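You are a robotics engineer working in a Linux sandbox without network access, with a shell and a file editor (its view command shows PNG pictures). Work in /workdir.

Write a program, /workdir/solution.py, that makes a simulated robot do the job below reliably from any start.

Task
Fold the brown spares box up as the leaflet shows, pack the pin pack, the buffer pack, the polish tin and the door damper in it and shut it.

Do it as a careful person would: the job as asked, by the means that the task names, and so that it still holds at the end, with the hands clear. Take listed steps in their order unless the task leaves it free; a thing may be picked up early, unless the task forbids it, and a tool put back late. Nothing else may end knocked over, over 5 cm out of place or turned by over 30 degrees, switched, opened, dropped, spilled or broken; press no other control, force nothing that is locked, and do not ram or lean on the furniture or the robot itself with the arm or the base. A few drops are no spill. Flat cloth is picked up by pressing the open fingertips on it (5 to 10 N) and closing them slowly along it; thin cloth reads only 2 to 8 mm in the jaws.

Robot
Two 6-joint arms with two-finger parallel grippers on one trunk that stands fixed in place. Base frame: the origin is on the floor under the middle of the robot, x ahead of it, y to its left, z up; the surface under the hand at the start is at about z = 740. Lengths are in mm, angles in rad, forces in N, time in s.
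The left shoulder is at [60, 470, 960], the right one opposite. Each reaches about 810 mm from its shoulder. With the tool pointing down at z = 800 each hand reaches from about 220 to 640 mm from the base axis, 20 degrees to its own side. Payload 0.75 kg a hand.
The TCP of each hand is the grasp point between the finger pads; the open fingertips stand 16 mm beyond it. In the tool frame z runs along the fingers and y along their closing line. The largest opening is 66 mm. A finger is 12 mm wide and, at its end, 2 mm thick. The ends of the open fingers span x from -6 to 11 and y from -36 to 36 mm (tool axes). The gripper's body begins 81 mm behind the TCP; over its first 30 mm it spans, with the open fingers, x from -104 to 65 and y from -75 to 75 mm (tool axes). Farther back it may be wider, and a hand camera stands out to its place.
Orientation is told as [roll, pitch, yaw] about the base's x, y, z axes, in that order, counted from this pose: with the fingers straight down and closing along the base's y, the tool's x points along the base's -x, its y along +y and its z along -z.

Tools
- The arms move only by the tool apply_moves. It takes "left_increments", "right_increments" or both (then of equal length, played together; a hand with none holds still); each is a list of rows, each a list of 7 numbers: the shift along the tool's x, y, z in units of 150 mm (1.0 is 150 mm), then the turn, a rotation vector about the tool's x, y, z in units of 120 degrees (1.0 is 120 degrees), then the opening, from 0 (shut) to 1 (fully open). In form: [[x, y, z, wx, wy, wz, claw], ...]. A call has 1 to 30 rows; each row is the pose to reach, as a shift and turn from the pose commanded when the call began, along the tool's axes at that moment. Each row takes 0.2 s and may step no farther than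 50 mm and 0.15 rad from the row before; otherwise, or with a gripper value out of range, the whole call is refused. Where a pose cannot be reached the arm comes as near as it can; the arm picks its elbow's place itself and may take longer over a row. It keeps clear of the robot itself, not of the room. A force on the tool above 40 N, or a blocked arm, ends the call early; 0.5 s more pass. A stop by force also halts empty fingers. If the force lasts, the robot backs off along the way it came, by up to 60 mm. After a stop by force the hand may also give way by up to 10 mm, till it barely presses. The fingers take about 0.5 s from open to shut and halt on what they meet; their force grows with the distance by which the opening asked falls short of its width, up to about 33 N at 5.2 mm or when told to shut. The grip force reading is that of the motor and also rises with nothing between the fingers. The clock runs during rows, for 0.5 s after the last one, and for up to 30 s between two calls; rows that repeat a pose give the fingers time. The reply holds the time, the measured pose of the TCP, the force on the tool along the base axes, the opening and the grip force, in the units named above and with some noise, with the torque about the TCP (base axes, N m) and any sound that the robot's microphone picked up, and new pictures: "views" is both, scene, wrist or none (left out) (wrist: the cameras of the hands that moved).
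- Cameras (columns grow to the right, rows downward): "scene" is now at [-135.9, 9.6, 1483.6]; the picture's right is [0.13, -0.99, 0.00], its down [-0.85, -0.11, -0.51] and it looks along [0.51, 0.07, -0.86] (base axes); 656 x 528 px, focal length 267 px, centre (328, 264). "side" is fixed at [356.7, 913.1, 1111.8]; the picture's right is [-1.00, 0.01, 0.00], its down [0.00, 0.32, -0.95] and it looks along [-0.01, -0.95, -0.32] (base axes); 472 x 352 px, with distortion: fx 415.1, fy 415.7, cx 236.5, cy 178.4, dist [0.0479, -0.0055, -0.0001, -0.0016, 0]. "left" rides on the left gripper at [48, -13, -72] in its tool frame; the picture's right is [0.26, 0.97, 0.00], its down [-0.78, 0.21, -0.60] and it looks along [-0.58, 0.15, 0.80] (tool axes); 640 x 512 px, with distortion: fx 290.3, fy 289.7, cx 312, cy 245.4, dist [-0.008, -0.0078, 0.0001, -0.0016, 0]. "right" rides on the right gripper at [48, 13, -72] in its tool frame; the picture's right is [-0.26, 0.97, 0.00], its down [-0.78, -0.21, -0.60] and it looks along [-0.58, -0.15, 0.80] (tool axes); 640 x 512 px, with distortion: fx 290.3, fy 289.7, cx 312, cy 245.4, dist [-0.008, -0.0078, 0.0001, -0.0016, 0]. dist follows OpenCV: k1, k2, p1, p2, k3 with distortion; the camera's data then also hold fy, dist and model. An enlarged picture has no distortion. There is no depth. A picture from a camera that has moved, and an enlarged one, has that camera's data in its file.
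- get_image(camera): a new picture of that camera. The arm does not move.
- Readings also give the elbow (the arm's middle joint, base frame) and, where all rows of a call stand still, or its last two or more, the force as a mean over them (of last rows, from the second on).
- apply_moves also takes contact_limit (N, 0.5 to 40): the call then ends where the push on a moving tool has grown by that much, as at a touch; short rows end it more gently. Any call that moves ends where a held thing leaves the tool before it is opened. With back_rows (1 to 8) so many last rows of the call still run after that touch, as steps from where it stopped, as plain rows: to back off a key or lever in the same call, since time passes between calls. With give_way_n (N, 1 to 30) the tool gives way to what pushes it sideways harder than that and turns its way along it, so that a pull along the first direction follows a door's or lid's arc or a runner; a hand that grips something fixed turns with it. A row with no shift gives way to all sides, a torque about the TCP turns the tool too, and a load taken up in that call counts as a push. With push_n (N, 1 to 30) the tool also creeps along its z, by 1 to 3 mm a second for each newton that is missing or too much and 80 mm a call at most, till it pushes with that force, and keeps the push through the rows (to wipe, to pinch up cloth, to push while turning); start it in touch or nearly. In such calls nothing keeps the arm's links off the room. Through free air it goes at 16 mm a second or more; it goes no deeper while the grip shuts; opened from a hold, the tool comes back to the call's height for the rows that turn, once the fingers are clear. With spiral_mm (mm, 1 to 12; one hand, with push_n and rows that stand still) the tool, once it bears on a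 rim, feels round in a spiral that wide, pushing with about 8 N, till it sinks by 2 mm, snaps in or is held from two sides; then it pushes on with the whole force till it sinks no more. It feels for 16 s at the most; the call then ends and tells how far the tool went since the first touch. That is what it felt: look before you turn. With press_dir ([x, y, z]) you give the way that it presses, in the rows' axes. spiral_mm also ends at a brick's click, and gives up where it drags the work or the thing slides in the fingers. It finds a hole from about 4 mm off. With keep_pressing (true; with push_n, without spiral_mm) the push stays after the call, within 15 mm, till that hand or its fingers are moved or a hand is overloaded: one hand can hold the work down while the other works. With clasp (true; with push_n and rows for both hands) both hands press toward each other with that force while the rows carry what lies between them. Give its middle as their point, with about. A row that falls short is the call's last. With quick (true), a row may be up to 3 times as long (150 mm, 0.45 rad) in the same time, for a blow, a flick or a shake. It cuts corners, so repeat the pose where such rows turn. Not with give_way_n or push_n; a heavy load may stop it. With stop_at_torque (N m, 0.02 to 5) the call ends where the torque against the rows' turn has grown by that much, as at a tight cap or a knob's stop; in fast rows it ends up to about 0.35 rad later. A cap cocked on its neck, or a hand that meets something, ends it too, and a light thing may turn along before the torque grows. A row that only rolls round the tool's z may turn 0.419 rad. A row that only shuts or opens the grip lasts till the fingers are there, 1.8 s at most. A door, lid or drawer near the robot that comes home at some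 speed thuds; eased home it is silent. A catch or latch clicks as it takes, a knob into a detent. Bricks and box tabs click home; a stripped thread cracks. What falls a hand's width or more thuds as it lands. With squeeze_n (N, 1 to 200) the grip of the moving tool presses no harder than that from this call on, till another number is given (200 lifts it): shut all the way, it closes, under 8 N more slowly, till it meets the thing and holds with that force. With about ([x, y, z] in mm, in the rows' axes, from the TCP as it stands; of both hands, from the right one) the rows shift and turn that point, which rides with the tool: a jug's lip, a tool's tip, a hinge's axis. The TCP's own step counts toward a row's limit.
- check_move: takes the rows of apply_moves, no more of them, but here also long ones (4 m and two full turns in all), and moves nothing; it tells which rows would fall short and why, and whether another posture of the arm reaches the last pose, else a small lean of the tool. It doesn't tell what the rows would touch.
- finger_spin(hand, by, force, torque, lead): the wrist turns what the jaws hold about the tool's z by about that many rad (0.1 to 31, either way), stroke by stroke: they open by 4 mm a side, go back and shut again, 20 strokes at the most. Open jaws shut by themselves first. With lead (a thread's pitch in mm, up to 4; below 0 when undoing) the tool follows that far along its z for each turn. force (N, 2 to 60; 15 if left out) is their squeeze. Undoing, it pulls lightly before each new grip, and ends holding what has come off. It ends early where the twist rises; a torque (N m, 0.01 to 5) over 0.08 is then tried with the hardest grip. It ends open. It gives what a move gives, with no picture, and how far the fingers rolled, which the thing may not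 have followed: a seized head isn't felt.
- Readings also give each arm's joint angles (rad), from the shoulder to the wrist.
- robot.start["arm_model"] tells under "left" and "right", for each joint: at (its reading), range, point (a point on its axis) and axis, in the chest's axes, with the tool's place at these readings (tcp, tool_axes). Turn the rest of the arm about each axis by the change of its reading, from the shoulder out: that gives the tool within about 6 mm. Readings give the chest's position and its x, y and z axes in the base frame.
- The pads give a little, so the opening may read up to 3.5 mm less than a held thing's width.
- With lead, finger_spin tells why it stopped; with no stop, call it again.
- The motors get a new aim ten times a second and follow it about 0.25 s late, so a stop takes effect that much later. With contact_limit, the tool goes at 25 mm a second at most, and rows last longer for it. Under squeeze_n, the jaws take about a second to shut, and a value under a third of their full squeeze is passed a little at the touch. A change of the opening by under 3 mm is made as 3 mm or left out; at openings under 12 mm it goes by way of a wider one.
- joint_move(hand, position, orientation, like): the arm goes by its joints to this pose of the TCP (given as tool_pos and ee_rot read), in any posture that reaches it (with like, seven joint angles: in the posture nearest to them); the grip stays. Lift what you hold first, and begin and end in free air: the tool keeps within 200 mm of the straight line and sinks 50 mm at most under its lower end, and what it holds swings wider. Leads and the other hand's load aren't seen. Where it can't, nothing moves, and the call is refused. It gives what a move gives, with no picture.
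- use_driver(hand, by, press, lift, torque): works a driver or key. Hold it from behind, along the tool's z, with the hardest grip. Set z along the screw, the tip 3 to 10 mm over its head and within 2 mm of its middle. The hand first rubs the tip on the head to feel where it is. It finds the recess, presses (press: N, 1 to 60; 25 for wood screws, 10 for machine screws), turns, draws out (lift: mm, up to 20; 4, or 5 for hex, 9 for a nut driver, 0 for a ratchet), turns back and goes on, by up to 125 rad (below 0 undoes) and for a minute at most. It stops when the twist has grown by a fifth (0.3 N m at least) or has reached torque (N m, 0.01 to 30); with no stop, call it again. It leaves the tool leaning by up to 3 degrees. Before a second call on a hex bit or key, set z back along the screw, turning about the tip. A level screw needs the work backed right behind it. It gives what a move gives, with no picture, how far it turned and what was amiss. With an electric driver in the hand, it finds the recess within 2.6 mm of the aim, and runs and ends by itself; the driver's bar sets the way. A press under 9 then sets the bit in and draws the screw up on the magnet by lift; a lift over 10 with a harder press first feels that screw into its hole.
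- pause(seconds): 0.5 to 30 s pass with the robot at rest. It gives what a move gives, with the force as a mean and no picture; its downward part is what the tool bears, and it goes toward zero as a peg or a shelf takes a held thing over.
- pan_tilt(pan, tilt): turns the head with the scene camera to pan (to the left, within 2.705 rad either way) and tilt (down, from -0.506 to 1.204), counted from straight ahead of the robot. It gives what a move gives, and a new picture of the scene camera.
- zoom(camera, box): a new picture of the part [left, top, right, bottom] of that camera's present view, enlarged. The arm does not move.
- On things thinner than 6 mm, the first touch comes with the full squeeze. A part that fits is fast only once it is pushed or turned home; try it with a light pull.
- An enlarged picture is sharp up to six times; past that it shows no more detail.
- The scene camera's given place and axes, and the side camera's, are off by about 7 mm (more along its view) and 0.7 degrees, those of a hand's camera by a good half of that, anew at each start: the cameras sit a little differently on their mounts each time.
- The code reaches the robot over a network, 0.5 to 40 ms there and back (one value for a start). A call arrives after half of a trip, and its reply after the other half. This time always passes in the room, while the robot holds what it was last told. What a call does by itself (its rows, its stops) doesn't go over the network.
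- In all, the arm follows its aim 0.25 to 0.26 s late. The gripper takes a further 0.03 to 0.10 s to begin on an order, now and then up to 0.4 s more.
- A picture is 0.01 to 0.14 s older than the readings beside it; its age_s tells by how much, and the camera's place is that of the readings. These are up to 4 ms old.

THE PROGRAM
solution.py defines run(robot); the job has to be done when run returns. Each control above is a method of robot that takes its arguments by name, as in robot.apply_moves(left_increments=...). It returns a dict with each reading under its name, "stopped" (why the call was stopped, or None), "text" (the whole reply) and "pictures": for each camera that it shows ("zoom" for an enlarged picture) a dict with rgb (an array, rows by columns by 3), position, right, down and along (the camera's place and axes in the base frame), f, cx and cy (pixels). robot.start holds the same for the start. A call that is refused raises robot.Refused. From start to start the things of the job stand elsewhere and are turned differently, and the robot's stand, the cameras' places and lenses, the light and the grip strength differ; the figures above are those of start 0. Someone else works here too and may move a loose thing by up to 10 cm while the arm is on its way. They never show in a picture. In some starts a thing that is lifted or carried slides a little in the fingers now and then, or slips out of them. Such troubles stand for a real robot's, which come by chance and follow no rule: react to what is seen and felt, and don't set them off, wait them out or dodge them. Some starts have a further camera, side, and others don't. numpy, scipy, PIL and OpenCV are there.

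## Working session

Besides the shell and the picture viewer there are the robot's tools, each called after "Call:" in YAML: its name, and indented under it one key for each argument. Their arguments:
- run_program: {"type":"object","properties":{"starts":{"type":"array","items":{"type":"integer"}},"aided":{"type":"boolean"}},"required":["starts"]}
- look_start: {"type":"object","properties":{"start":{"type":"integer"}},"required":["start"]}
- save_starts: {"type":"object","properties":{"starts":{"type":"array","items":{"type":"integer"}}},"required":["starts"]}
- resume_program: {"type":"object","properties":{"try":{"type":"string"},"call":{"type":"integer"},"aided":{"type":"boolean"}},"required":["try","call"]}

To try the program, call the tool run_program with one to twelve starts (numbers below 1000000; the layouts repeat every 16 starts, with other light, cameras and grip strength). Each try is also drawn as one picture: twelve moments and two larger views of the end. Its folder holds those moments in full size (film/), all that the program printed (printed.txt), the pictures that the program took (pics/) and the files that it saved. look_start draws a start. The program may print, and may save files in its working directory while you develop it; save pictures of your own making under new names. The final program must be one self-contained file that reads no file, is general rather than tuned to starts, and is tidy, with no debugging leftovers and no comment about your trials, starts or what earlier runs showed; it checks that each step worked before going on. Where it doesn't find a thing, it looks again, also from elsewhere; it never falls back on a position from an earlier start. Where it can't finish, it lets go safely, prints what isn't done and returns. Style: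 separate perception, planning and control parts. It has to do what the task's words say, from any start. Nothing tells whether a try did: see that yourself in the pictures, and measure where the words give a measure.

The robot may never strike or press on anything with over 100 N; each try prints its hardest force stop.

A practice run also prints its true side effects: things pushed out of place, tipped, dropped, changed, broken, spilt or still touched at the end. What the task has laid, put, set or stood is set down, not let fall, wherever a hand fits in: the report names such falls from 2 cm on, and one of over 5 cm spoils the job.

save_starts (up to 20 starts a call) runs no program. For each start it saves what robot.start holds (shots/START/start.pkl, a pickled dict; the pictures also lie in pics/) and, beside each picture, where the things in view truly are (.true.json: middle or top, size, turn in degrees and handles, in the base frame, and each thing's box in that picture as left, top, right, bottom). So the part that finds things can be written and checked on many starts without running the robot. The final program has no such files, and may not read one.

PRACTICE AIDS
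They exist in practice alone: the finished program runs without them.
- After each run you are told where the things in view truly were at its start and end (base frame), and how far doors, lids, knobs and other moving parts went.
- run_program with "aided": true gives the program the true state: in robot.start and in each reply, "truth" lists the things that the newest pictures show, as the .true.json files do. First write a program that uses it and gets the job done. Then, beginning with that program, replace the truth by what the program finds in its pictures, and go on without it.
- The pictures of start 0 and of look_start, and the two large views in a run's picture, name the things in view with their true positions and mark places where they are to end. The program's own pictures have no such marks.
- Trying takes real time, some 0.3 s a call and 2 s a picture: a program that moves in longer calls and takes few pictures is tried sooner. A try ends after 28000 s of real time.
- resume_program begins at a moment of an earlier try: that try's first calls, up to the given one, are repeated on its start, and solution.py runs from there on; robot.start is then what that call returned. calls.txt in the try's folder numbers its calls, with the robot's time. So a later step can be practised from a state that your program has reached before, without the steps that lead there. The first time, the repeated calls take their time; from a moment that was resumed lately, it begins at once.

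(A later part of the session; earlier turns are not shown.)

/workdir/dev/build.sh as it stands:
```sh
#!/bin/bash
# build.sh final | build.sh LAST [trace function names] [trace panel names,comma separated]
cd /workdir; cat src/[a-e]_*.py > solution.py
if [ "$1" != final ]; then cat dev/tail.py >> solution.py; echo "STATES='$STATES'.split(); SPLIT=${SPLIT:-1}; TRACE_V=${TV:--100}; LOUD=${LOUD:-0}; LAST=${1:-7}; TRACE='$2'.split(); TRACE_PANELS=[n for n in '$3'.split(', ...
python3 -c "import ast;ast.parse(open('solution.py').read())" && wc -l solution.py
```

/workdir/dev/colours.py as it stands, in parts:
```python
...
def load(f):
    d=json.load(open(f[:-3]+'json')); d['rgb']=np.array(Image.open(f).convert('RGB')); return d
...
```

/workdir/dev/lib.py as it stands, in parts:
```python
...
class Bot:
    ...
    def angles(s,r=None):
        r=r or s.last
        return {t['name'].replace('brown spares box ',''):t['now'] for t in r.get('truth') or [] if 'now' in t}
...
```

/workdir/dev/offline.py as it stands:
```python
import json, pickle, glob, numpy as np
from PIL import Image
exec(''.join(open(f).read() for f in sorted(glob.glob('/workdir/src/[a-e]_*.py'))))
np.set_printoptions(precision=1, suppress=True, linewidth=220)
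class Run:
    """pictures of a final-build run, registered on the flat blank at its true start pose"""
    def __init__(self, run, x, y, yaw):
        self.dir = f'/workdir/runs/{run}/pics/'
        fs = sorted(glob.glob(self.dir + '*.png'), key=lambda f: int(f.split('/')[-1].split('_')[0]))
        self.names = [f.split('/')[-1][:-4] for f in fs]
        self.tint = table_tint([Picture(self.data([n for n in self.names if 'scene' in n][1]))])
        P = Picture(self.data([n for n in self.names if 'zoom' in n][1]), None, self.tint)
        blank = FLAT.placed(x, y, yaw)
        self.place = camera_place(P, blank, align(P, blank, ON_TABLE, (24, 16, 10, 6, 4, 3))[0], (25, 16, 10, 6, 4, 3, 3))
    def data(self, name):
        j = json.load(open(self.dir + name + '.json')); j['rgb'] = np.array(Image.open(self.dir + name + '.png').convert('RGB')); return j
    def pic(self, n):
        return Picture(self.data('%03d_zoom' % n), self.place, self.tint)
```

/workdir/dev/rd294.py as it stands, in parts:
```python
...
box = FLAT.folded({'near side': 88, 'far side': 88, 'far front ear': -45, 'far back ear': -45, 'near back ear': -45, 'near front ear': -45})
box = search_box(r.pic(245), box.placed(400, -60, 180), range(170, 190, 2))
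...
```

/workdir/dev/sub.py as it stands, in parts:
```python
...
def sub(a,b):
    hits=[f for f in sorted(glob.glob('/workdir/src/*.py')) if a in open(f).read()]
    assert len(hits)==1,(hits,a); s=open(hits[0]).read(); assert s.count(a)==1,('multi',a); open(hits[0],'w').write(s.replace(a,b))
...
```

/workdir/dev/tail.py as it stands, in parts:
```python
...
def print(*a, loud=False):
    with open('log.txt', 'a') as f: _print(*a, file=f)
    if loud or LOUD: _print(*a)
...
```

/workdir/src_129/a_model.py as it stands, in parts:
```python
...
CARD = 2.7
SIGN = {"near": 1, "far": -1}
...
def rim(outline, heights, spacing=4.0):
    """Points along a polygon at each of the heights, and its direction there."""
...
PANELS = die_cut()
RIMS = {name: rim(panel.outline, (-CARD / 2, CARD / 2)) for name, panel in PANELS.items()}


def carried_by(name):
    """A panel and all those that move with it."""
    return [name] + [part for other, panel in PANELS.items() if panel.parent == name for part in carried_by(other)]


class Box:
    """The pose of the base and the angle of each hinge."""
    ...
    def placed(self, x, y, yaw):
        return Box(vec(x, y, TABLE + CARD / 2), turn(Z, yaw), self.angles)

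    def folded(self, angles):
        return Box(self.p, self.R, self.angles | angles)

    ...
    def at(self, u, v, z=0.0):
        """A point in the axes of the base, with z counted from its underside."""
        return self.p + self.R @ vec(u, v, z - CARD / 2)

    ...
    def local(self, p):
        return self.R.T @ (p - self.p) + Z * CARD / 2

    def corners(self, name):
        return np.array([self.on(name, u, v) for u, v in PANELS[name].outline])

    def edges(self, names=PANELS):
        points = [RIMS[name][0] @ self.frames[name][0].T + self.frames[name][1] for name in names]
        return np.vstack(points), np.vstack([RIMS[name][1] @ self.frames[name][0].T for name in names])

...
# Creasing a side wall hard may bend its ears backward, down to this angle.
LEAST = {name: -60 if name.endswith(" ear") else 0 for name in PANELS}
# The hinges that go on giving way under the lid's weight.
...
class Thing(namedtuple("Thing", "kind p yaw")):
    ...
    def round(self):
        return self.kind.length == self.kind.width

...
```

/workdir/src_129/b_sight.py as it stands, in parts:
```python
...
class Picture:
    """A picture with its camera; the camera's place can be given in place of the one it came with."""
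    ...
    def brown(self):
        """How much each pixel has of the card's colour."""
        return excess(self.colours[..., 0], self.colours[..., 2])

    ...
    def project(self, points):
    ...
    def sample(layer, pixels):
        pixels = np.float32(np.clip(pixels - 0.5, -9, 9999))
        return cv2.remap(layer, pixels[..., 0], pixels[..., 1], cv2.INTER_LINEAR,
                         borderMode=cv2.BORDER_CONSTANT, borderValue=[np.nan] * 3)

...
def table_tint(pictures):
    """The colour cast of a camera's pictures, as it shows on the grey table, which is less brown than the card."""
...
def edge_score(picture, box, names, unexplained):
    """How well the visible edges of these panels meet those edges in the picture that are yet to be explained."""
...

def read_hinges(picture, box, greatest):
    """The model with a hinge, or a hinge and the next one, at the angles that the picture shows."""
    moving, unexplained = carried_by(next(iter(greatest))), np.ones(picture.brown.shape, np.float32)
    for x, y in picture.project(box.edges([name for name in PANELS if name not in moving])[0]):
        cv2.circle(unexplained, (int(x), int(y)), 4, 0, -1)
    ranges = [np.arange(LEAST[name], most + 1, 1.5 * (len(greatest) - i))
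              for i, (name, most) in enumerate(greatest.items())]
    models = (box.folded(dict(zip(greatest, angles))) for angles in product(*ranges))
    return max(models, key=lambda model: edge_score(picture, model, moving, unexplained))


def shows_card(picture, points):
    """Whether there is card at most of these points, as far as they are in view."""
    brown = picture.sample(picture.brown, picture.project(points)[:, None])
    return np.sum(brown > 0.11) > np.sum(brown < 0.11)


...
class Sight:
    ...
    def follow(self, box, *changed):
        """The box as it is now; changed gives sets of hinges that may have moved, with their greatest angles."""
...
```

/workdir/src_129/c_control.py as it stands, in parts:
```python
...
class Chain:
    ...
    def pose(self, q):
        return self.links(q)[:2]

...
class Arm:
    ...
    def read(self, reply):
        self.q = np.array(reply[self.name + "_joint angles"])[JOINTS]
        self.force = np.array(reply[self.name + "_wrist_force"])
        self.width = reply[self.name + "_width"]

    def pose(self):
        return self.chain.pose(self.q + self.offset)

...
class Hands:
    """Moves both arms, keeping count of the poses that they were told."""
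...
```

View /workdir/pics/ears.png

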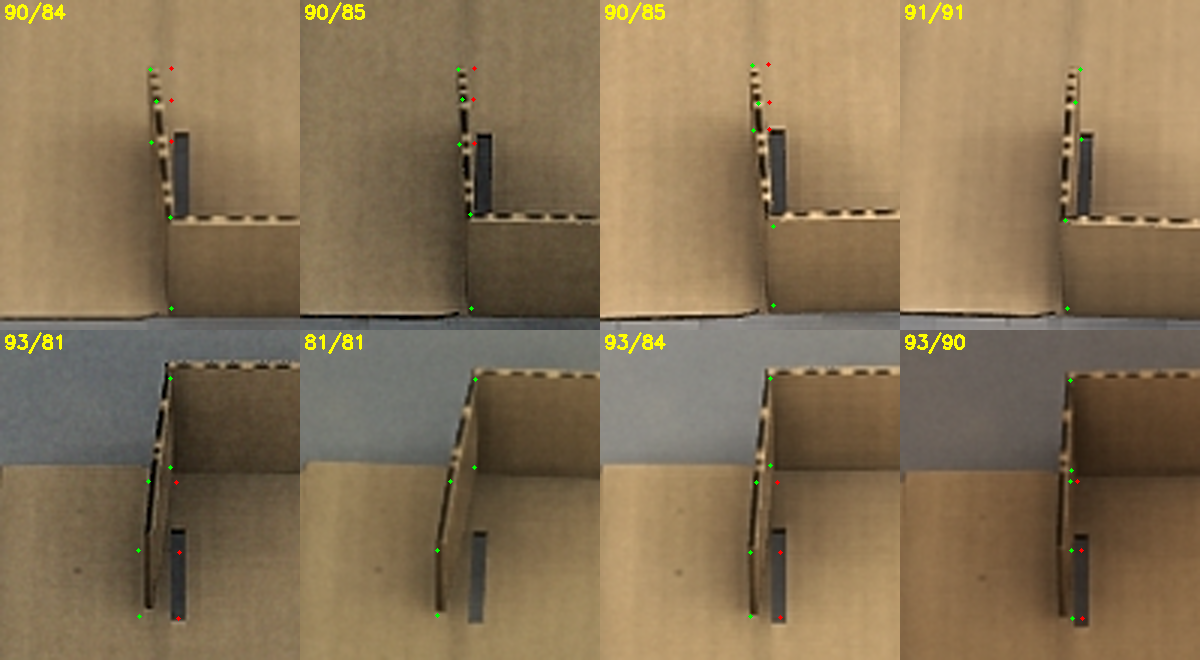

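```bash
cd /workdir && PYTHONPATH=dev python3 - <<'EOF'
from sub import *
sub('''RIMS = {name: rim(panel.outline, (-CARD / 2, CARD / 2)) for name, panel in PANELS.items()}
''', '''RIMS = {name: rim(panel.outline, (-CARD / 2, CARD / 2)) for name, panel in PANELS.items()}
SLOTS = [(u * s, -75) for u in range(35, 72, 3) for s in SIGN.values()]
''')
sub('''    moving, unexplained = carried_by(next(iter(greatest))), np.ones(picture.brown.shape, np.float32)
    for x, y in picture.project(box.edges([name for name in PANELS if name not in moving])[0]):
        cv2.circle(unexplained, (int(x), int(y)), 4, 0, -1)
    ranges = [np.arange(LEAST[name], most + 1, 1.5 * (len(greatest) - i))
              for i, (name, most) in enumerate(greatest.items())]
    models = (box.folded(dict(zip(greatest, angles))) for angles in product(*ranges))
    return max(models, key=lambda model: edge_score(picture, model, moving, unexplained))
''', '''    first = next(iter(greatest))
    moving, unexplained = carried_by(first), np.ones(picture.brown.shape, np.float32)
    fixed = [name for name in PANELS if name not in moving]
    for x, y in picture.project(box.edges(fixed)[0]):
        cv2.circle(unexplained, (int(x), int(y)), 4, 0, -1)
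    ranges = [np.arange(LEAST[name], most + 1, 1.5 * (len(greatest) - i))
              for i, (name, most) in enumerate(greatest.items())]
    models = (box.folded(dict(zip(greatest, angles))) for angles in product(*ranges))
    if first.endswith(" ear"):
        return max(models, key=ear_scorer(picture, box, first, fixed, unexplained))
    return max(models, key=lambda model: edge_score(picture, model, moving, unexplained))
''')
sub('''def read_hinges(picture, box, greatest):''', '''def ear_scorer(picture, box, name, fixed, unexplained):
    """An ear's edges are faint, and a slot can pass for them: so slots do not count, and card over the table does."""
    for x, y in picture.project(np.array([box.at(*point) for point in SLOTS])):
        cv2.circle(unexplained, (int(x), int(y)), 5, 0, -1)
    card = np.float32(np.sign(picture.brown - CARD_BROWN)) * unexplained
    for panel in fixed:
        cv2.fillConvexPoly(card, np.int32(picture.project(box.corners(panel))), 0)

    def score(model):
        points = model.edges([name])[0]
        face = picture.project(0.7 * points + 0.3 * points.mean(0))[:, None]
        return edge_score(picture, model, [name], unexplained) + 0.03 * np.nansum(picture.sample(card, face))

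    return score


def read_hinges(picture, box, greatest):''')
sub('''    return np.sum(brown > 0.11) > np.sum(brown < 0.11)''', '''    return np.sum(brown > CARD_BROWN) > np.sum(brown < CARD_BROWN)''')
sub('''LEAST = {name: -60 if''', '''LEAST = {name: -75 if''')
EOF
sed -n 1,5p src/b_sight.py; python3 - <<'EOF'
s = open('/workdir/src/b_sight.py').read()
head, rest = s.split('class Picture:', 1)
open('/workdir/src/b_sight.py', 'w').write(head.rstrip('\n') + '\n\n# From this much brown on, a pixel shows card.\nCARD_BROWN = 0.11\n\n\nclass Picture:' + rest)
EOF
sed -n 1,9p src/b_sight.py
cat > dev/ears4.py <<'EOF'
exec(open('dev/offline.py').read())
from multiprocessing import Pool
def work(f):
    pic, place, b, changed, truth = pickle.load(open(f, 'rb'))
    if not changed or not any(n.endswith(' ear') for h in changed for n in h): return []
    P = Picture(pic, place); P.rgb /= table_tint([P])
    class S(Sight):
        def __init__(s): pass
        def close_up(s, *a): return P
        def search(s, box): return box
    try: seen = S().follow(Box(*b), *changed)
    except Trouble: return [(f, 'lost', 0, 0)]
    return [(f, n, most, seen.angles[n]) for h in changed for n, most in h.items()]
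if __name__ == '__main__':
    fs = [f for r in ('103', '108', '122') for f in sorted(glob.glob(f'runs/{r}_*/follow0[1-4]*.pkl'))]
    with Pool(2) as p: out = sum(p.map(work, fs, 4), [])
    for key in sorted({o[1:3] for o in out}):
        v = np.array(sorted(round(o[3]) for o in out if o[1:3] == key)); print(key, len(v), v[np.linspace(0, len(v) - 1, 12).astype(int)])
EOF
OMP_NUM_THREADS=1 python3 dev/ears4.py; python3 dev/rd294.py | head -3
```

```text
# ---------------------------------------------------------------- perception

class Picture:


# ---------------------------------------------------------------- perception

# From this much brown on, a pixel shows card.
CARD_BROWN = 0.11


class Picture:
('far back ear', 20) 51 [-43 -38 -36 -33 -32 -27 -21 -16  -2  -2  -2   0]
('far back ear', 125) 36 [90 91 91 92 92 92 92 93 93 93 94 94]
('far front ear', 20) 51 [-43 -37 -35 -33 -31 -27 -21 -16   0   0   0   3]
('far front ear', 125) 35 [82 84 84 84 84 85 85 85 85 86 86 89]
('far side', 120) 51 [ 0  0  0 28 88 89 91 92 93 93 94 96]
('near back ear', 20) 38 [-44 -39 -38 -37 -36 -35 -34 -32 -32 -31 -30 -12]
('near back ear', 125) 36 [88 90 92 92 92 92 92 92 93 93 94 99]
('near front ear', 20) 38 [-43 -38 -38 -37 -36 -35 -34 -33 -32 -30 -29 -13]
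('near front ear', 125) 36 [84 84 86 86 86 86 86 87 88 88 88 90]
('near side', 120) 38 [73 88 91 92 92 93 93 94 94 94 94 96]
244 [400.5 -69.6 741.3] 179.6 {'near side': np.float64(93.0), 'near front ear': np.float64(-34.5), 'near back ear': np.float64(-37.5), 'far side': 88, 'far front ear': -45, 'far back ear': -45}
266 [402.3 -68.8 741.3] 179.9 {'near side': np.float64(93.0), 'near front ear': np.float64(-34.5), 'near back ear': np.float64(90.0), 'far side': 88, 'far front ear': -45, 'far back ear': -45}
282 [401.8 -68.8 741.3] -179.7 {'near side': np.float64(93.0), 'near front ear': np.float64(-37.5), 'near back ear': np.float64(90.0), 'far side': 88, 'far front ear': -45, 'far back ear': -45}
```

```bash
cd /workdir && cat >> dev/rd294.py <<'EOF'
print('FINE', *['%.1f:%.2f' % (a, edge_score(P, seen.folded({name: a}), moving, un)) for a in (-40.5, -39, -37.5, -36, 88.5, 90, 91.5, 93)])
for ns in (90, 92, 94):
    for dy in (-1, 0, 1):
        b = seen.placed(seen.p[0], seen.p[1] + dy, seen.yaw).folded({'near side': ns}); un = np.ones(P.brown.shape, np.float32)
        for x, y in P.project(b.edges([m for m in PANELS if m != name])[0]): cv2.circle(un, (int(x), int(y)), 4, 0, -1)
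        old = max(np.arange(-60, 126, 1.5), key=lambda a: edge_score(P, b.folded({name: a}), [name], un))
        print((ns, dy), old, read_hinges(P, b, {name: 125}).angles[name], end='; ')
EOF
python3 dev/rd294.py | tail -2; echo; cat dev/hook_force.py; sed -n 1,16p src/e_job.py | tail -13; sed -n 17,22p src/e_job.py
```

```text
FINE -40.5:0.19 -39.0:0.23 -37.5:0.63 -36.0:0.23 88.5:0.20 90.0:0.57 91.5:0.25 93.0:0.56
(90, -1) -36.0 -36.0; (90, 0) -36.0 -36.0; (90, 1) -37.5 -37.5; (92, -1) -36.0 -36.0; (92, 0) -34.5 -34.5; (92, 1) -37.5 -37.5; (94, -1) 90.0 -34.5; (94, 0) 90.0 -37.5; (94, 1) 91.5 -39.0; 
def _once(self):
    try: self.roll_front_wall()
    finally: self.look({"front wall": 95, "wall top": 100}, {"wall top": 100, "inner wall": 110})
Job.fold_front = _once
def _play(self, scripts, rest=0, p=Hands.play, **o):
    fr = sys._getframe(1)
    while fr.f_code.co_name in ('move', '_crease', 'g', 'settle', 'bear', 'relax'): who = fr.f_code.co_name; fr = fr.f_back
    try: p(self, scripts, rest, **o)
    finally:
        print('  #%d %s:%d' % (SPY.n, fr.f_code.co_name[:10], fr.f_lineno), *['%s%s(%d %d %d) F(%d %d %d) w%.0f' % (a.name[0], '*' if a in scripts else '', *JOB.box.local(a.pose()[0]), *(JOB.box.R.T @ a.force), a.width) for a in self.both], loud=True)
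Hands.play = _play

FULL_GRIP, LIGHT_GRIP = 200, 10
# The outer finger's way while it drags a panel up by its edge: d and z in panel lengths, and the share of its push.
LIFT = ((1, 0, 1), (0.95, 0.25, 0.9), (0.83, 0.5, 0.8), (0.62, 0.68, 0.6), (0.35, 0.8, 0.45))
# The inner finger's way while it sets the front wall upright, bends its top over and rolls the inner wall in:
# d, z, the lean, the opening and the push.
UPRIGHT = ((36, 80, 23, 50, (-3, 2)), (2, 94, 23, 60, (-4, 0)))
BEND = ((-16, 95, 23, 60, (-5, -2)), (-30, 87, 26, 58, (-4, -3)))
ROLL = ((-41, 73, 33, 54, (-2, -3)), (-45, 61, 22, 54, (-1, -6)), (-45, 50, 14, 52, (0, -8)),
        (-41, 38, 9, 48, (2, -8)), (-35, 27, 5, 42, (4, -6)), (-28, 17, 2, 36, (4, -4)), (-24, 6, 0, 32, (4, 0)))
# The outer finger's way while it keeps a wall upright that was partly rolled before.
REROLL = ((4, 40, 25, 44, (-2, -2)), (3, 34, 10, 40, (-1, -3)), (3, 26, 0, 39, (0, -3)), (3, 18, 0, 36, (0, -3)),
          (3, 12, 0, 30, (0, -3)), (3, 8, 0, 22, (0, -3)))
# The squeeze, the outward pull and the lift with which the inner wall is pinched, as far as need be.
PINCH = ((15, 0, 0), (22, 0, 2), (FULL_GRIP, 0, 3), (FULL_GRIP, 8, 3), (FULL_GRIP, 14, 4))
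# The lid's angle, and v and z of the finger that keeps the flap in, while the flap passes the front wall.
TUCK = ((66, -63, 86), (70, -63, 77), (74, -63, 69), (78, -65, 62), (81, -69, 60))
LID_HINGES = {"back wall": 92, "lid": 100}, {"flap": 100}
```

```bash
cd /workdir && cat > dev/hook_trace.py <<'EOF'
def _play(self, scripts, rest=0, p=Hands.play, **o):
    fr = sys._getframe(1); via = ''
    while fr.f_code.co_name in ('move', '_crease', 'g', 'settle', 'bear', 'relax', 'touch_down'): via = via or fr.f_code.co_name.replace('move', ''); fr = fr.f_back
    try: p(self, scripts, rest, **o)
    finally:
        if STEP == 3 and fr.f_code.co_name not in ('park', 'travel', 'rise'):
            print('  >%d %s:%d %s' % (SPY.n, fr.f_code.co_name[:10], fr.f_lineno, via[:6]), *['%s%s(%d %d %d) F(%d %d %d)' % (a.name[0], '*' if a in scripts else '', *JOB.box.local(a.pose()[0]), *(JOB.box.R.T @ a.force)) for a in self.both], 'w%.0f c%d' % (self.left.width, self.clicks))
Hands.play = _play
EOF
grep -n "STEP\|JOB" dev/tail.py | cut -c1-170 | head; HOOK="$(cat dev/hook_trace.py)" dev/build.sh 3
```

```text
77:        if not (fr.f_code.co_name in names and JOB.box): return f(self, paths, *a, **k)
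81:            JOB.sight.zoom([JOB.box.at(0, TRACE_V, 30)]); t = SPY.truth['brown spares box']
82:            print('  #%d %s:%d' % (SPY.n, fr.f_code.co_name[:9], fr.f_lineno), *['%s %.0f' % (SHORT[n], SPY.fresh[n]['now']) for n in TRACE_PANELS if n in SPY.fresh], 
93:    if job.box is not None and MARKS: job.hands.wait(0.5); _save(job, STEP); print('   mark', SPY.n, *a)
111:    global SPY, JOB, STEP
112:    SPY = Spy(robot); JOB = job = Job(SPY); first = _load(job) if robot.start['time'] > 0 else 0
114:    STEP = first; START = int(os.getcwd().split('start')[-1]); exec(HOOK, globals(), locals())
117:        STEP = k; print('STEP', k, name, 'call', SPY.n, 't %.0f' % SPY.last['time'])
2318 solution.py
```

Call:
run_program:
  starts: [293,294,277]
  aided: false

```text
start 293: the program ran to its end; ended at 649 s after 381 calls; force stops 0; side effects: none; picture: runs/131_start293/film.png
truly, at the start (base frame, mm): brown spares box middle [416.0, -169.0, 741.0], turned -162.0 degrees; pin pack middle [567.0, 215.0, 750.0], turned -64.0 degrees; brown spares box inside top [416.0, -171.0, 743.0], turned -162.0 degrees; buffer pack middle [430.0, 109.0, 749.0], turned -111.0 degrees; polish tin middle [561.0, 129.0, 749.0], turned -4.0 degrees; door damper middle [598.0, 32.0, 748.0], turned -105.0 degrees; brown spares box right side middle [299.0, -206.0, 741.0], turned to 0.0 degrees (shut 90.0, open 0.0); brown spares box back wall middle [448.0, -271.0, 741.0], turned to -0.0 degrees (shut 90.0, open 0.0); brown spares box front wall middle [383.0, -67.0, 741.0], turned to -0.0 degrees (shut 90.0, open 0.0); brown spares box right back ear middle [332.0, -308.0, 741.0], turned to 0.0 degrees (shut 90.0, open 0.0); brown spares box right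 front ear middle [267.0, -104.0, 741.0], turned to -0.0 degrees (shut 90.0, open 0.0); brown spares box wall top middle [374.0, -39.0, 741.0], turned to -0.0 degrees (shut 90.0, open 0.0); brown spares box left side middle [532.0, -132.0, 741.0], turned to 0.0 degrees (shut 90.0, open 0.0); brown spares box inner wall middle [366.0, -12.0, 741.0], turned to -0.0 degrees (shut 90.0, open 0.0); brown spares box left back ear middle [564.0, -234.0, 741.0], turned to 0.0 degrees (shut 90.0, open 0.0); brown spares box left front ear middle [499.0, -30.0, 741.0], turned to -0.0 degrees (shut 90.0, open 0.0)
truly, at the end (base frame, mm): brown spares box middle [421.0, -73.0, 741.0], turned 179.0 degrees; pin pack middle [567.0, 215.0, 750.0], turned -64.0 degrees; brown spares box inside top [421.0, -75.0, 743.0], turned 179.0 degrees; buffer pack middle [434.0, 212.0, 749.0], turned -34.0 degrees; polish tin middle [561.0, 129.0, 749.0], turned -4.0 degrees; door damper middle [598.0, 32.0, 748.0], turned -105.0 degrees; brown spares box lid flap middle [418.0, -380.0, 742.0], turned to 0.0 degrees (shut 90.0, open 0.0); brown spares box right lid wing middle [308.0, -284.0, 742.0], turned to 0.1 degrees (shut 90.0, open 0.0); brown spares box lid middle [419.0, -282.0, 742.0], turned to -0.0 degrees (shut 90.0, open 0.0); brown spares box left lid wing middle [531.0, -286.0, 742.0], turned to 0.1 degrees (shut 90.0, open 0.0); brown spares box right back ear middle [353.0, -148.0, 767.0], turned to 94.1 degrees (shut 90.0, open 0.0); brown spares box back wall middle [420.0, -180.0, 742.0], turned to 0.0 degrees (shut 90.0, open 0.0); brown spares box left back ear middle [488.0, -151.0, 767.0], turned to 91.8 degrees (shut 90.0, open 0.0)
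truly, parts that move: brown spares box right side turns from 90 (shut) to 0 (open) degrees: 0 at the start, 0 to 158.2 on the way, 90.6 at the end; brown spares box back wall turns from 90 (shut) to 0 (open) degrees: -0 at the start, -0.4 to 0.3 on the way, 0 at the end; brown spares box front wall turns from 90 (shut) to 0 (open) degrees: -0 at the start, -0 to 90.6 on the way, 89.5 at the end; brown spares box right back ear turns from 90 (shut) to 0 (open) degrees: 0 at the start, -69.8 to 161.1 on the way, 94.1 at the end; brown spares box right front ear turns from 90 (shut) to 0 (open) degrees: -0 at the start, -69.8 to 142.7 on the way, 89.6 at the end; brown spares box wall top turns from 90 (shut) to 0 (open) degrees: -0 at the start, -0.1 to 98.3 on the way, 84.1 at the end; brown spares box left side turns from 90 (shut) to 0 (open) degrees: 0 at the start, 0 to 158.3 on the way, 90.6 at the end; brown spares box inner wall turns from 90 (shut) to 0 (open) degrees: -0 at the start, -1.5 to 109.6 on the way, 95 at the end
END call 381 t 649

start 294: the program ran to its end; ended at 658 s after 395 calls; force stops 0; side effects: none; picture: runs/131_start294/film.png
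truly, at the start (base frame, mm): brown spares box middle [442.0, -177.0, 741.0], turned -175.0 degrees; pin pack middle [330.0, 127.0, 750.0], turned -34.0 degrees; brown spares box inside top [442.0, -179.0, 743.0], turned -175.0 degrees; buffer pack middle [370.0, 229.0, 749.0], turned -3.0 degrees; polish tin middle [556.0, 228.0, 749.0], turned -139.0 degrees; door damper middle [444.0, 97.0, 748.0], turned -21.0 degrees; brown spares box right front ear middle [311.0, -80.0, 741.0], turned to -0.0 degrees (shut 90.0, open 0.0); brown spares box right side middle [320.0, -188.0, 741.0], turned to 0.0 degrees (shut 90.0, open 0.0); brown spares box inner wall middle [428.0, -13.0, 741.0], turned to -0.0 degrees (shut 90.0, open 0.0); brown spares box front wall middle [433.0, -70.0, 741.0], turned to -0.0 degrees (shut 90.0, open 0.0); brown spares box wall top middle [431.0, -42.0, 741.0], turned to -0.0 degrees (shut 90.0, open 0.0); brown spares box right back ear middle [330.0, -294.0, 741.0], turned to 0.0 degrees (shut 90.0, open 0.0); brown spares box left front ear middle [555.0, -60.0, 741.0], turned to -0.0 degrees (shut 90.0, open 0.0); brown spares box back wall middle [451.0, -284.0, 741.0], turned to -0.0 degrees (shut 90.0, open 0.0); brown spares box left side middle [564.0, -167.0, 741.0], turned to 0.0 degrees (shut 90.0, open 0.0)
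truly, at the end (base frame, mm): brown spares box middle [392.0, -60.0, 742.0], turned 178.0 degrees; pin pack middle [300.0, 302.0, 750.0], turned -36.0 degrees; brown spares box inside top [392.0, -62.0, 743.0], turned 178.0 degrees; buffer pack middle [370.0, 229.0, 749.0], turned -3.0 degrees; polish tin middle [556.0, 228.0, 749.0], turned -139.0 degrees; door damper middle [471.0, 211.0, 748.0], turned -33.0 degrees; brown spares box lid flap middle [383.0, -367.0, 742.0], turned to 0.0 degrees (shut 90.0, open 0.0); brown spares box right lid wing middle [274.0, -269.0, 742.0], turned to 0.1 degrees (shut 90.0, open 0.0); brown spares box lid middle [386.0, -269.0, 742.0], turned to -0.0 degrees (shut 90.0, open 0.0); brown spares box left lid wing middle [498.0, -276.0, 742.0], turned to 0.0 degrees (shut 90.0, open 0.0); brown spares box back wall middle [389.0, -167.0, 742.0], turned to 0.0 degrees (shut 90.0, open 0.0); brown spares box right back ear middle [322.0, -137.0, 767.0], turned to 88.9 degrees (shut 90.0, open 0.0); brown spares box left back ear middle [458.0, -139.0, 767.0], turned to 93.3 degrees (shut 90.0, open 0.0)
truly, parts that move: brown spares box right front ear turns from 90 (shut) to 0 (open) degrees: -0 at the start, -71.8 to 153.7 on the way, 89.6 at the end; brown spares box right side turns from 90 (shut) to 0 (open) degrees: 0 at the start, 0 to 158.8 on the way, 90.2 at the end; brown spares box inner wall turns from 90 (shut) to 0 (open) degrees: -0 at the start, -0 to 109.2 on the way, 94.4 at the end; brown spares box front wall turns from 90 (shut) to 0 (open) degrees: -0 at the start, -0 to 90.5 on the way, 89.5 at the end; brown spares box wall top turns from 90 (shut) to 0 (open) degrees: -0 at the start, -0.1 to 98.3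 on the way, 84.8 at the end; brown spares box right back ear turns from 90 (shut) to 0 (open) degrees: 0 at the start, -71.7 to 152.9 on the way, 88.9 at the end; brown spares box left front ear turns from 90 (shut) to 0 (open) degrees: -0 at the start, -71.6 to 148.9 on the way, 89.6 at the end; brown spares box back wall turns from 90 (shut) to 0 (open) degrees: -0 at the start, -0.8 to 0.8 on the way, 0 at the end
END call 395 t 658

start 277: the program ran to its end; ended at 686 s after 404 calls; force stops 0; side effects: none; picture: runs/131_start277/film.png
truly, at the start (base frame, mm): brown spares box middle [416.0, -169.0, 741.0], turned -162.0 degrees; pin pack middle [567.0, 215.0, 750.0], turned -64.0 degrees; brown spares box inside top [416.0, -171.0, 743.0], turned -162.0 degrees; buffer pack middle [430.0, 109.0, 749.0], turned -111.0 degrees; polish tin middle [561.0, 129.0, 749.0], turned -4.0 degrees; door damper middle [598.0, 32.0, 748.0], turned -105.0 degrees; brown spares box right side middle [299.0, -206.0, 741.0], turned to 0.0 degrees (shut 90.0, open 0.0); brown spares box front wall middle [383.0, -67.0, 741.0], turned to -0.0 degrees (shut 90.0, open 0.0); brown spares box back wall middle [448.0, -271.0, 741.0], turned to -0.0 degrees (shut 90.0, open 0.0); brown spares box right front ear middle [267.0, -104.0, 741.0], turned to -0.0 degrees (shut 90.0, open 0.0); brown spares box wall top middle [374.0, -39.0, 741.0], turned to -0.0 degrees (shut 90.0, open 0.0); brown spares box right back ear middle [332.0, -308.0, 741.0], turned to 0.0 degrees (shut 90.0, open 0.0); brown spares box left side middle [532.0, -132.0, 741.0], turned to 0.0 degrees (shut 90.0, open 0.0); brown spares box inner wall middle [366.0, -12.0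, 741.0], turned to -0.0 degrees (shut 90.0, open 0.0); brown spares box left front ear middle [499.0, -30.0, 741.0], turned to -0.0 degrees (shut 90.0, open 0.0); brown spares box left back ear middle [564.0, -234.0, 741.0], turned to 0.0 degrees (shut 90.0, open 0.0)
truly, at the end (base frame, mm): brown spares box middle [395.0, -63.0, 742.0], turned 179.0 degrees; pin pack middle [567.0, 215.0, 750.0], turned -64.0 degrees; brown spares box inside top [395.0, -65.0, 743.0], turned 179.0 degrees; buffer pack middle [435.0, 213.0, 749.0], turned -35.0 degrees; polish tin middle [561.0, 129.0, 749.0], turned -4.0 degrees; door damper middle [598.0, 32.0, 748.0], turned -105.0 degrees; brown spares box lid flap middle [389.0, -370.0, 742.0], turned to 0.0 degrees (shut 90.0, open 0.0); brown spares box right lid wing middle [279.0, -273.0, 742.0], turned to 0.1 degrees (shut 90.0, open 0.0); brown spares box lid middle [391.0, -272.0, 741.0], turned to 0.0 degrees (shut 90.0, open 0.0); brown spares box left lid wing middle [503.0, -278.0, 742.0], turned to 0.1 degrees (shut 90.0, open 0.0); brown spares box back wall middle [393.0, -171.0, 742.0], turned to -0.0 degrees (shut 90.0, open 0.0); brown spares box right back ear middle [326.0, -139.0, 767.0], turned to 92.2 degrees (shut 90.0, open 0.0); brown spares box left back ear middle [462.0, -142.0, 767.0], turned to 92.4 degrees (shut 90.0, open 0.0)
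truly, parts that move: brown spares box right side turns from 90 (shut) to 0 (open) degrees: 0 at the start, 0 to 160.2 on the way, 90.5 at the end; brown spares box front wall turns from 90 (shut) to 0 (open) degrees: -0 at the start, -0 to 90.5 on the way, 89.5 at the end; brown spares box back wall turns from 90 (shut) to 0 (open) degrees: -0 at the start, -0.4 to 0.4 on the way, -0 at the end; brown spares box right front ear turns from 90 (shut) to 0 (open) degrees: -0 at the start, -76.2 to 150.2 on the way, 89.6 at the end; brown spares box wall top turns from 90 (shut) to 0 (open) degrees: -0 at the start, -0.1 to 97.8 on the way, 85.3 at the end; brown spares box right back ear turns from 90 (shut) to 0 (open) degrees: 0 at the start, -76.1 to 158.4 on the way, 92.2 at the end; brown spares box left side turns from 90 (shut) to 0 (open) degrees: 0 at the start, 0 to 156.4 on the way, 90 at the end; brown spares box inner wall turns from 90 (shut) to 0 (open) degrees: -0 at the start, -1.6 to 109.5 on the way, 93.9 at the end
END call 404 t 686
```

```bash
cd /workdir && ls runs | tail -20 && grep -n "TROUBLE" runs/131_start*/log.txt | head -30; wc -l runs/131_start*/log.txt; wc -l src/*.py
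```

```text
129_start281
129_start282
129_start283
129_start284
129_start285
130_start286
130_start287
130_start288
130_start289
130_start290
130_start291
130_start292
130_start293
130_start294
130_start295
130_start296
130_start297
131_start277
131_start293
131_start294
   87 runs/131_start277/log.txt
   95 runs/131_start293/log.txt
   83 runs/131_start294/log.txt
  265 total
   274 src/a_model.py
   473 src/b_sight.py
   288 src/c_control.py
   327 src/d_plan.py
   819 src/e_job.py
  2181 total
```

```bash
cd /workdir && grep -n "def " src/e_job.py src/c_control.py src/d_plan.py
```

```text
src/e_job.py:27:    def __init__(self, robot):
src/e_job.py:35:    def steps(self):
src/e_job.py:45:    def persist(self, done, action, *changed, tries=3):
src/e_job.py:59:    def angle(self, name):
src/e_job.py:64:    def travel(self, aims):
src/e_job.py:68:    def withdraw(self):
src/e_job.py:80:    def park(self, arms):
src/e_job.py:91:    def look(self, *changed):
src/e_job.py:99:    def view_from(self, arm, p, R, w=OPEN):
src/e_job.py:104:    def press(self, arm, point, R, force):
src/e_job.py:111:    def touch_down(self, points, force):
src/e_job.py:119:    def survey(self):
src/e_job.py:129:    def take_bearings(self, pan, tilt):
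src/e_job.py:153:    def find(self, wanted=()):
src/e_job.py:173:    def others(self, name):
src/e_job.py:176:    def obstacles(self, name):
src/e_job.py:181:    def hemmed_in(self, name):
src/e_job.py:186:    def packed(self, name):
src/e_job.py:189:    def loose(self):
src/e_job.py:195:    def bring(self, station):
src/e_job.py:216:    def drag(self, goal):
src/e_job.py:233:    def tow(self, goal):
src/e_job.py:237:        def axes(end, tilt):
src/e_job.py:252:    def set_aside(self, name, needed):
src/e_job.py:261:    def carry(self, arm, name, take, lay, place):
src/e_job.py:288:    def take_hold(self, arm, name, point, R):
src/e_job.py:297:    def arrive(self, arm):
src/e_job.py:302:    def convey(self, arm, kind, goal, R, depth):
src/e_job.py:315:    def recover(self, name, near):
src/e_job.py:329:    def inspect(self, name, near):
src/e_job.py:345:    def nudge(self, name, tumbled):
src/e_job.py:361:    def lean_on(self, holder, push):
src/e_job.py:365:    def catch_edge(self, arm, holder, cut, length, lean, push):
src/e_job.py:376:    def ease_off(self, arm, holder):
src/e_job.py:380:    def raise_panel(self, arm, holder, cut, angle, length, lean, pushes):
src/e_job.py:404:    def crease(self, name, cut, length, top, seconds, leans=(6, 6)):
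src/e_job.py:409:        def arc(angle, w, push=0.0):
src/e_job.py:430:    def fold_sides(self):
src/e_job.py:436:    def fold_side(self, side):
src/e_job.py:444:    def fold_ears(self):
src/e_job.py:449:    def ear_aims(self, arm, side):
src/e_job.py:455:        def axes(tilt):
src/e_job.py:461:    def fold_ear(self, side, end):
src/e_job.py:485:    def fold_front(self):
src/e_job.py:491:    def lock_front_wall(self):
src/e_job.py:497:    def hold_base(self):
src/e_job.py:504:    def raise_front_wall(self):
src/e_job.py:510:    def roll_front_wall(self):
src/e_job.py:529:    def bend_wall_top(self, cut):
src/e_job.py:540:    def straddle_front_wall(self, cut):
src/e_job.py:550:    def roll_inner_wall(self, way):
src/e_job.py:558:    def pinch_inner_wall(self, cut):
src/e_job.py:573:    def ease_tabs_in(self):
src/e_job.py:581:    def seat_tabs(self):
src/e_job.py:593:    def fold_back(self):
src/e_job.py:596:    def raise_back_wall(self):
src/e_job.py:611:    def swing_up(self, cut, length, radius, top, rest):
src/e_job.py:625:    def pack(self):
src/e_job.py:642:    def turn_of(self, name):
src/e_job.py:646:    def left_takes(self, name):
src/e_job.py:650:    def pack_one(self, name):
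src/e_job.py:663:    def fold_lid(self):
src/e_job.py:670:    def hold_lid(self, u, v, toward, least):
src/e_job.py:686:    def fold_flap(self):
src/e_job.py:692:    def fold_wing(self, side):
src/e_job.py:702:    def lid_angle(self):
src/e_job.py:705:    def is_shut(self):
src/e_job.py:708:    def shut(self):
src/e_job.py:712:    def press_lid(self):
src/e_job.py:719:    def let_go_of_lid(self):
src/e_job.py:726:    def hold_front(self):
src/e_job.py:733:    def shut_lid(self):
src/e_job.py:744:    def flatten_lid(self):
src/e_job.py:756:    def raise_lid(self, cut):
src/e_job.py:770:    def close_lid(self, cut):
src/e_job.py:774:        def on_lid(back, lid, along, off, w=0):
src/e_job.py:778:        def astride(lid, push):
src/e_job.py:781:        def on_flap(flap):
src/e_job.py:806:def run(robot):
src/c_control.py:19:    def __init__(self, model, chest):
src/c_control.py:27:    def links(self, q):
src/c_control.py:37:    def pose(self, q):
src/c_control.py:40:    def jacobian(self, q):
src/c_control.py:44:    def solve(self, p, R, seed):
src/c_control.py:56:    def slack(self, q):
src/c_control.py:68:    def __init__(self, start, name):
src/c_control.py:79:    def offset(self):
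src/c_control.py:82:    def read(self, reply):
src/c_control.py:87:    def pose(self):
src/c_control.py:90:    def camera(self, picture, q, errors):
src/c_control.py:95:    def rebase(self):
src/c_control.py:98:    def to_wrist(self, p, R):
src/c_control.py:101:    def reaches(self, p, R, reach=REACH):
src/c_control.py:107:    def within_reach(self, p, R, reach=596):
src/c_control.py:112:    def joints(self, p, R, seed):
src/c_control.py:118:    def posture(self, p, R):
src/c_control.py:127:    def strain(self, q, F):
src/c_control.py:131:    def plan(self, aims, step, swing):
src/c_control.py:158:    def route(self, p, R, w=None, floor=lambda p: 0):
src/c_control.py:173:    def __init__(self, robot):
src/c_control.py:179:    def take(self, reply):
src/c_control.py:186:    def wait(self, seconds):
src/c_control.py:189:    def resync(self):
src/c_control.py:201:    def divided(arm, script):
src/c_control.py:213:    def increments(arm, rows):
src/c_control.py:219:    def play(self, scripts, rest=0, **options):
src/c_control.py:239:    def move(self, paths, step=20, swing=0.1, **options):
src/c_control.py:242:    def settle(self, *arms, within=1.0):
src/c_control.py:256:    def grip(self, arm, squeeze, aim=Aim(w=0)):
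src/c_control.py:266:    def bear(self, arm, force, tries=4):
src/c_control.py:276:    def relax(self, *arms):
src/c_control.py:283:    def rise(self, *arms, height=TABLE + 115):
src/d_plan.py:28:def workable(arm, room, p, R, reach=REACH):
src/d_plan.py:39:def least_tilt(arm, points, axes, least=0):
src/d_plan.py:47:def stance(arm, points, toward, least, across=None):
src/d_plan.py:58:def headroom(box):
src/d_plan.py:62:    def floor(p):
src/d_plan.py:69:def viewpoints(arm, target):
src/d_plan.py:85:def lookouts(arm, room):
src/d_plan.py:93:def station_goal(box, room, station):
src/d_plan.py:104:def between(box, goal, share):
src/d_plan.py:108:def footprint(*boxes):
src/d_plan.py:112:def needed_area(box, goal):
src/d_plan.py:118:def drag_spots(arm, room, box, goal):
src/d_plan.py:134:def plan_drag(arms, room, box, goal):
src/d_plan.py:145:def gap(one, other):
src/d_plan.py:151:def tool_for(thing, pitch, roll=0):
src/d_plan.py:156:def grip_point(thing):
src/d_plan.py:160:def askew(thing, other):
src/d_plan.py:164:def crowding(thing, obstacles):
src/d_plan.py:170:def grasps(arm, room, thing, obstacles):
src/d_plan.py:172:    def cost(option):
src/d_plan.py:184:def plan_carry(arm, room, thing, obstacles, places, steepest):
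src/d_plan.py:198:def places_aside(arm, room, thing, others, needed):
src/d_plan.py:210:def carry_way(arm, box, kind, goal, R, depth):
src/d_plan.py:214:    def floor(p):
src/d_plan.py:217:    def raised(p):
src/d_plan.py:232:def closer_views(arm, room, near):
src/d_plan.py:241:def plan_nudge(room, box, tumbled, obstacles):
src/d_plan.py:248:    def behind(way):
src/d_plan.py:251:    def merit(way):
src/d_plan.py:265:def within_walls(box, p):
src/d_plan.py:270:def lies_inside(box, thing):
src/d_plan.py:276:def places_inside(box, thing, others):
src/d_plan.py:289:    def __init__(self, origin, outward, closing):
src/d_plan.py:294:    def axes(self, lean):
src/d_plan.py:297:    def slanted(self, arm, d, lean):
src/d_plan.py:306:    def cornerwise(self):
src/d_plan.py:312:    def aim(self, d, z, lean, w=OPEN, push=(0, 0), finger=1):
src/d_plan.py:318:    def line(self, d):
src/d_plan.py:322:    def place(self, p):
src/d_plan.py:325:    def outer_finger(self, arm):
```

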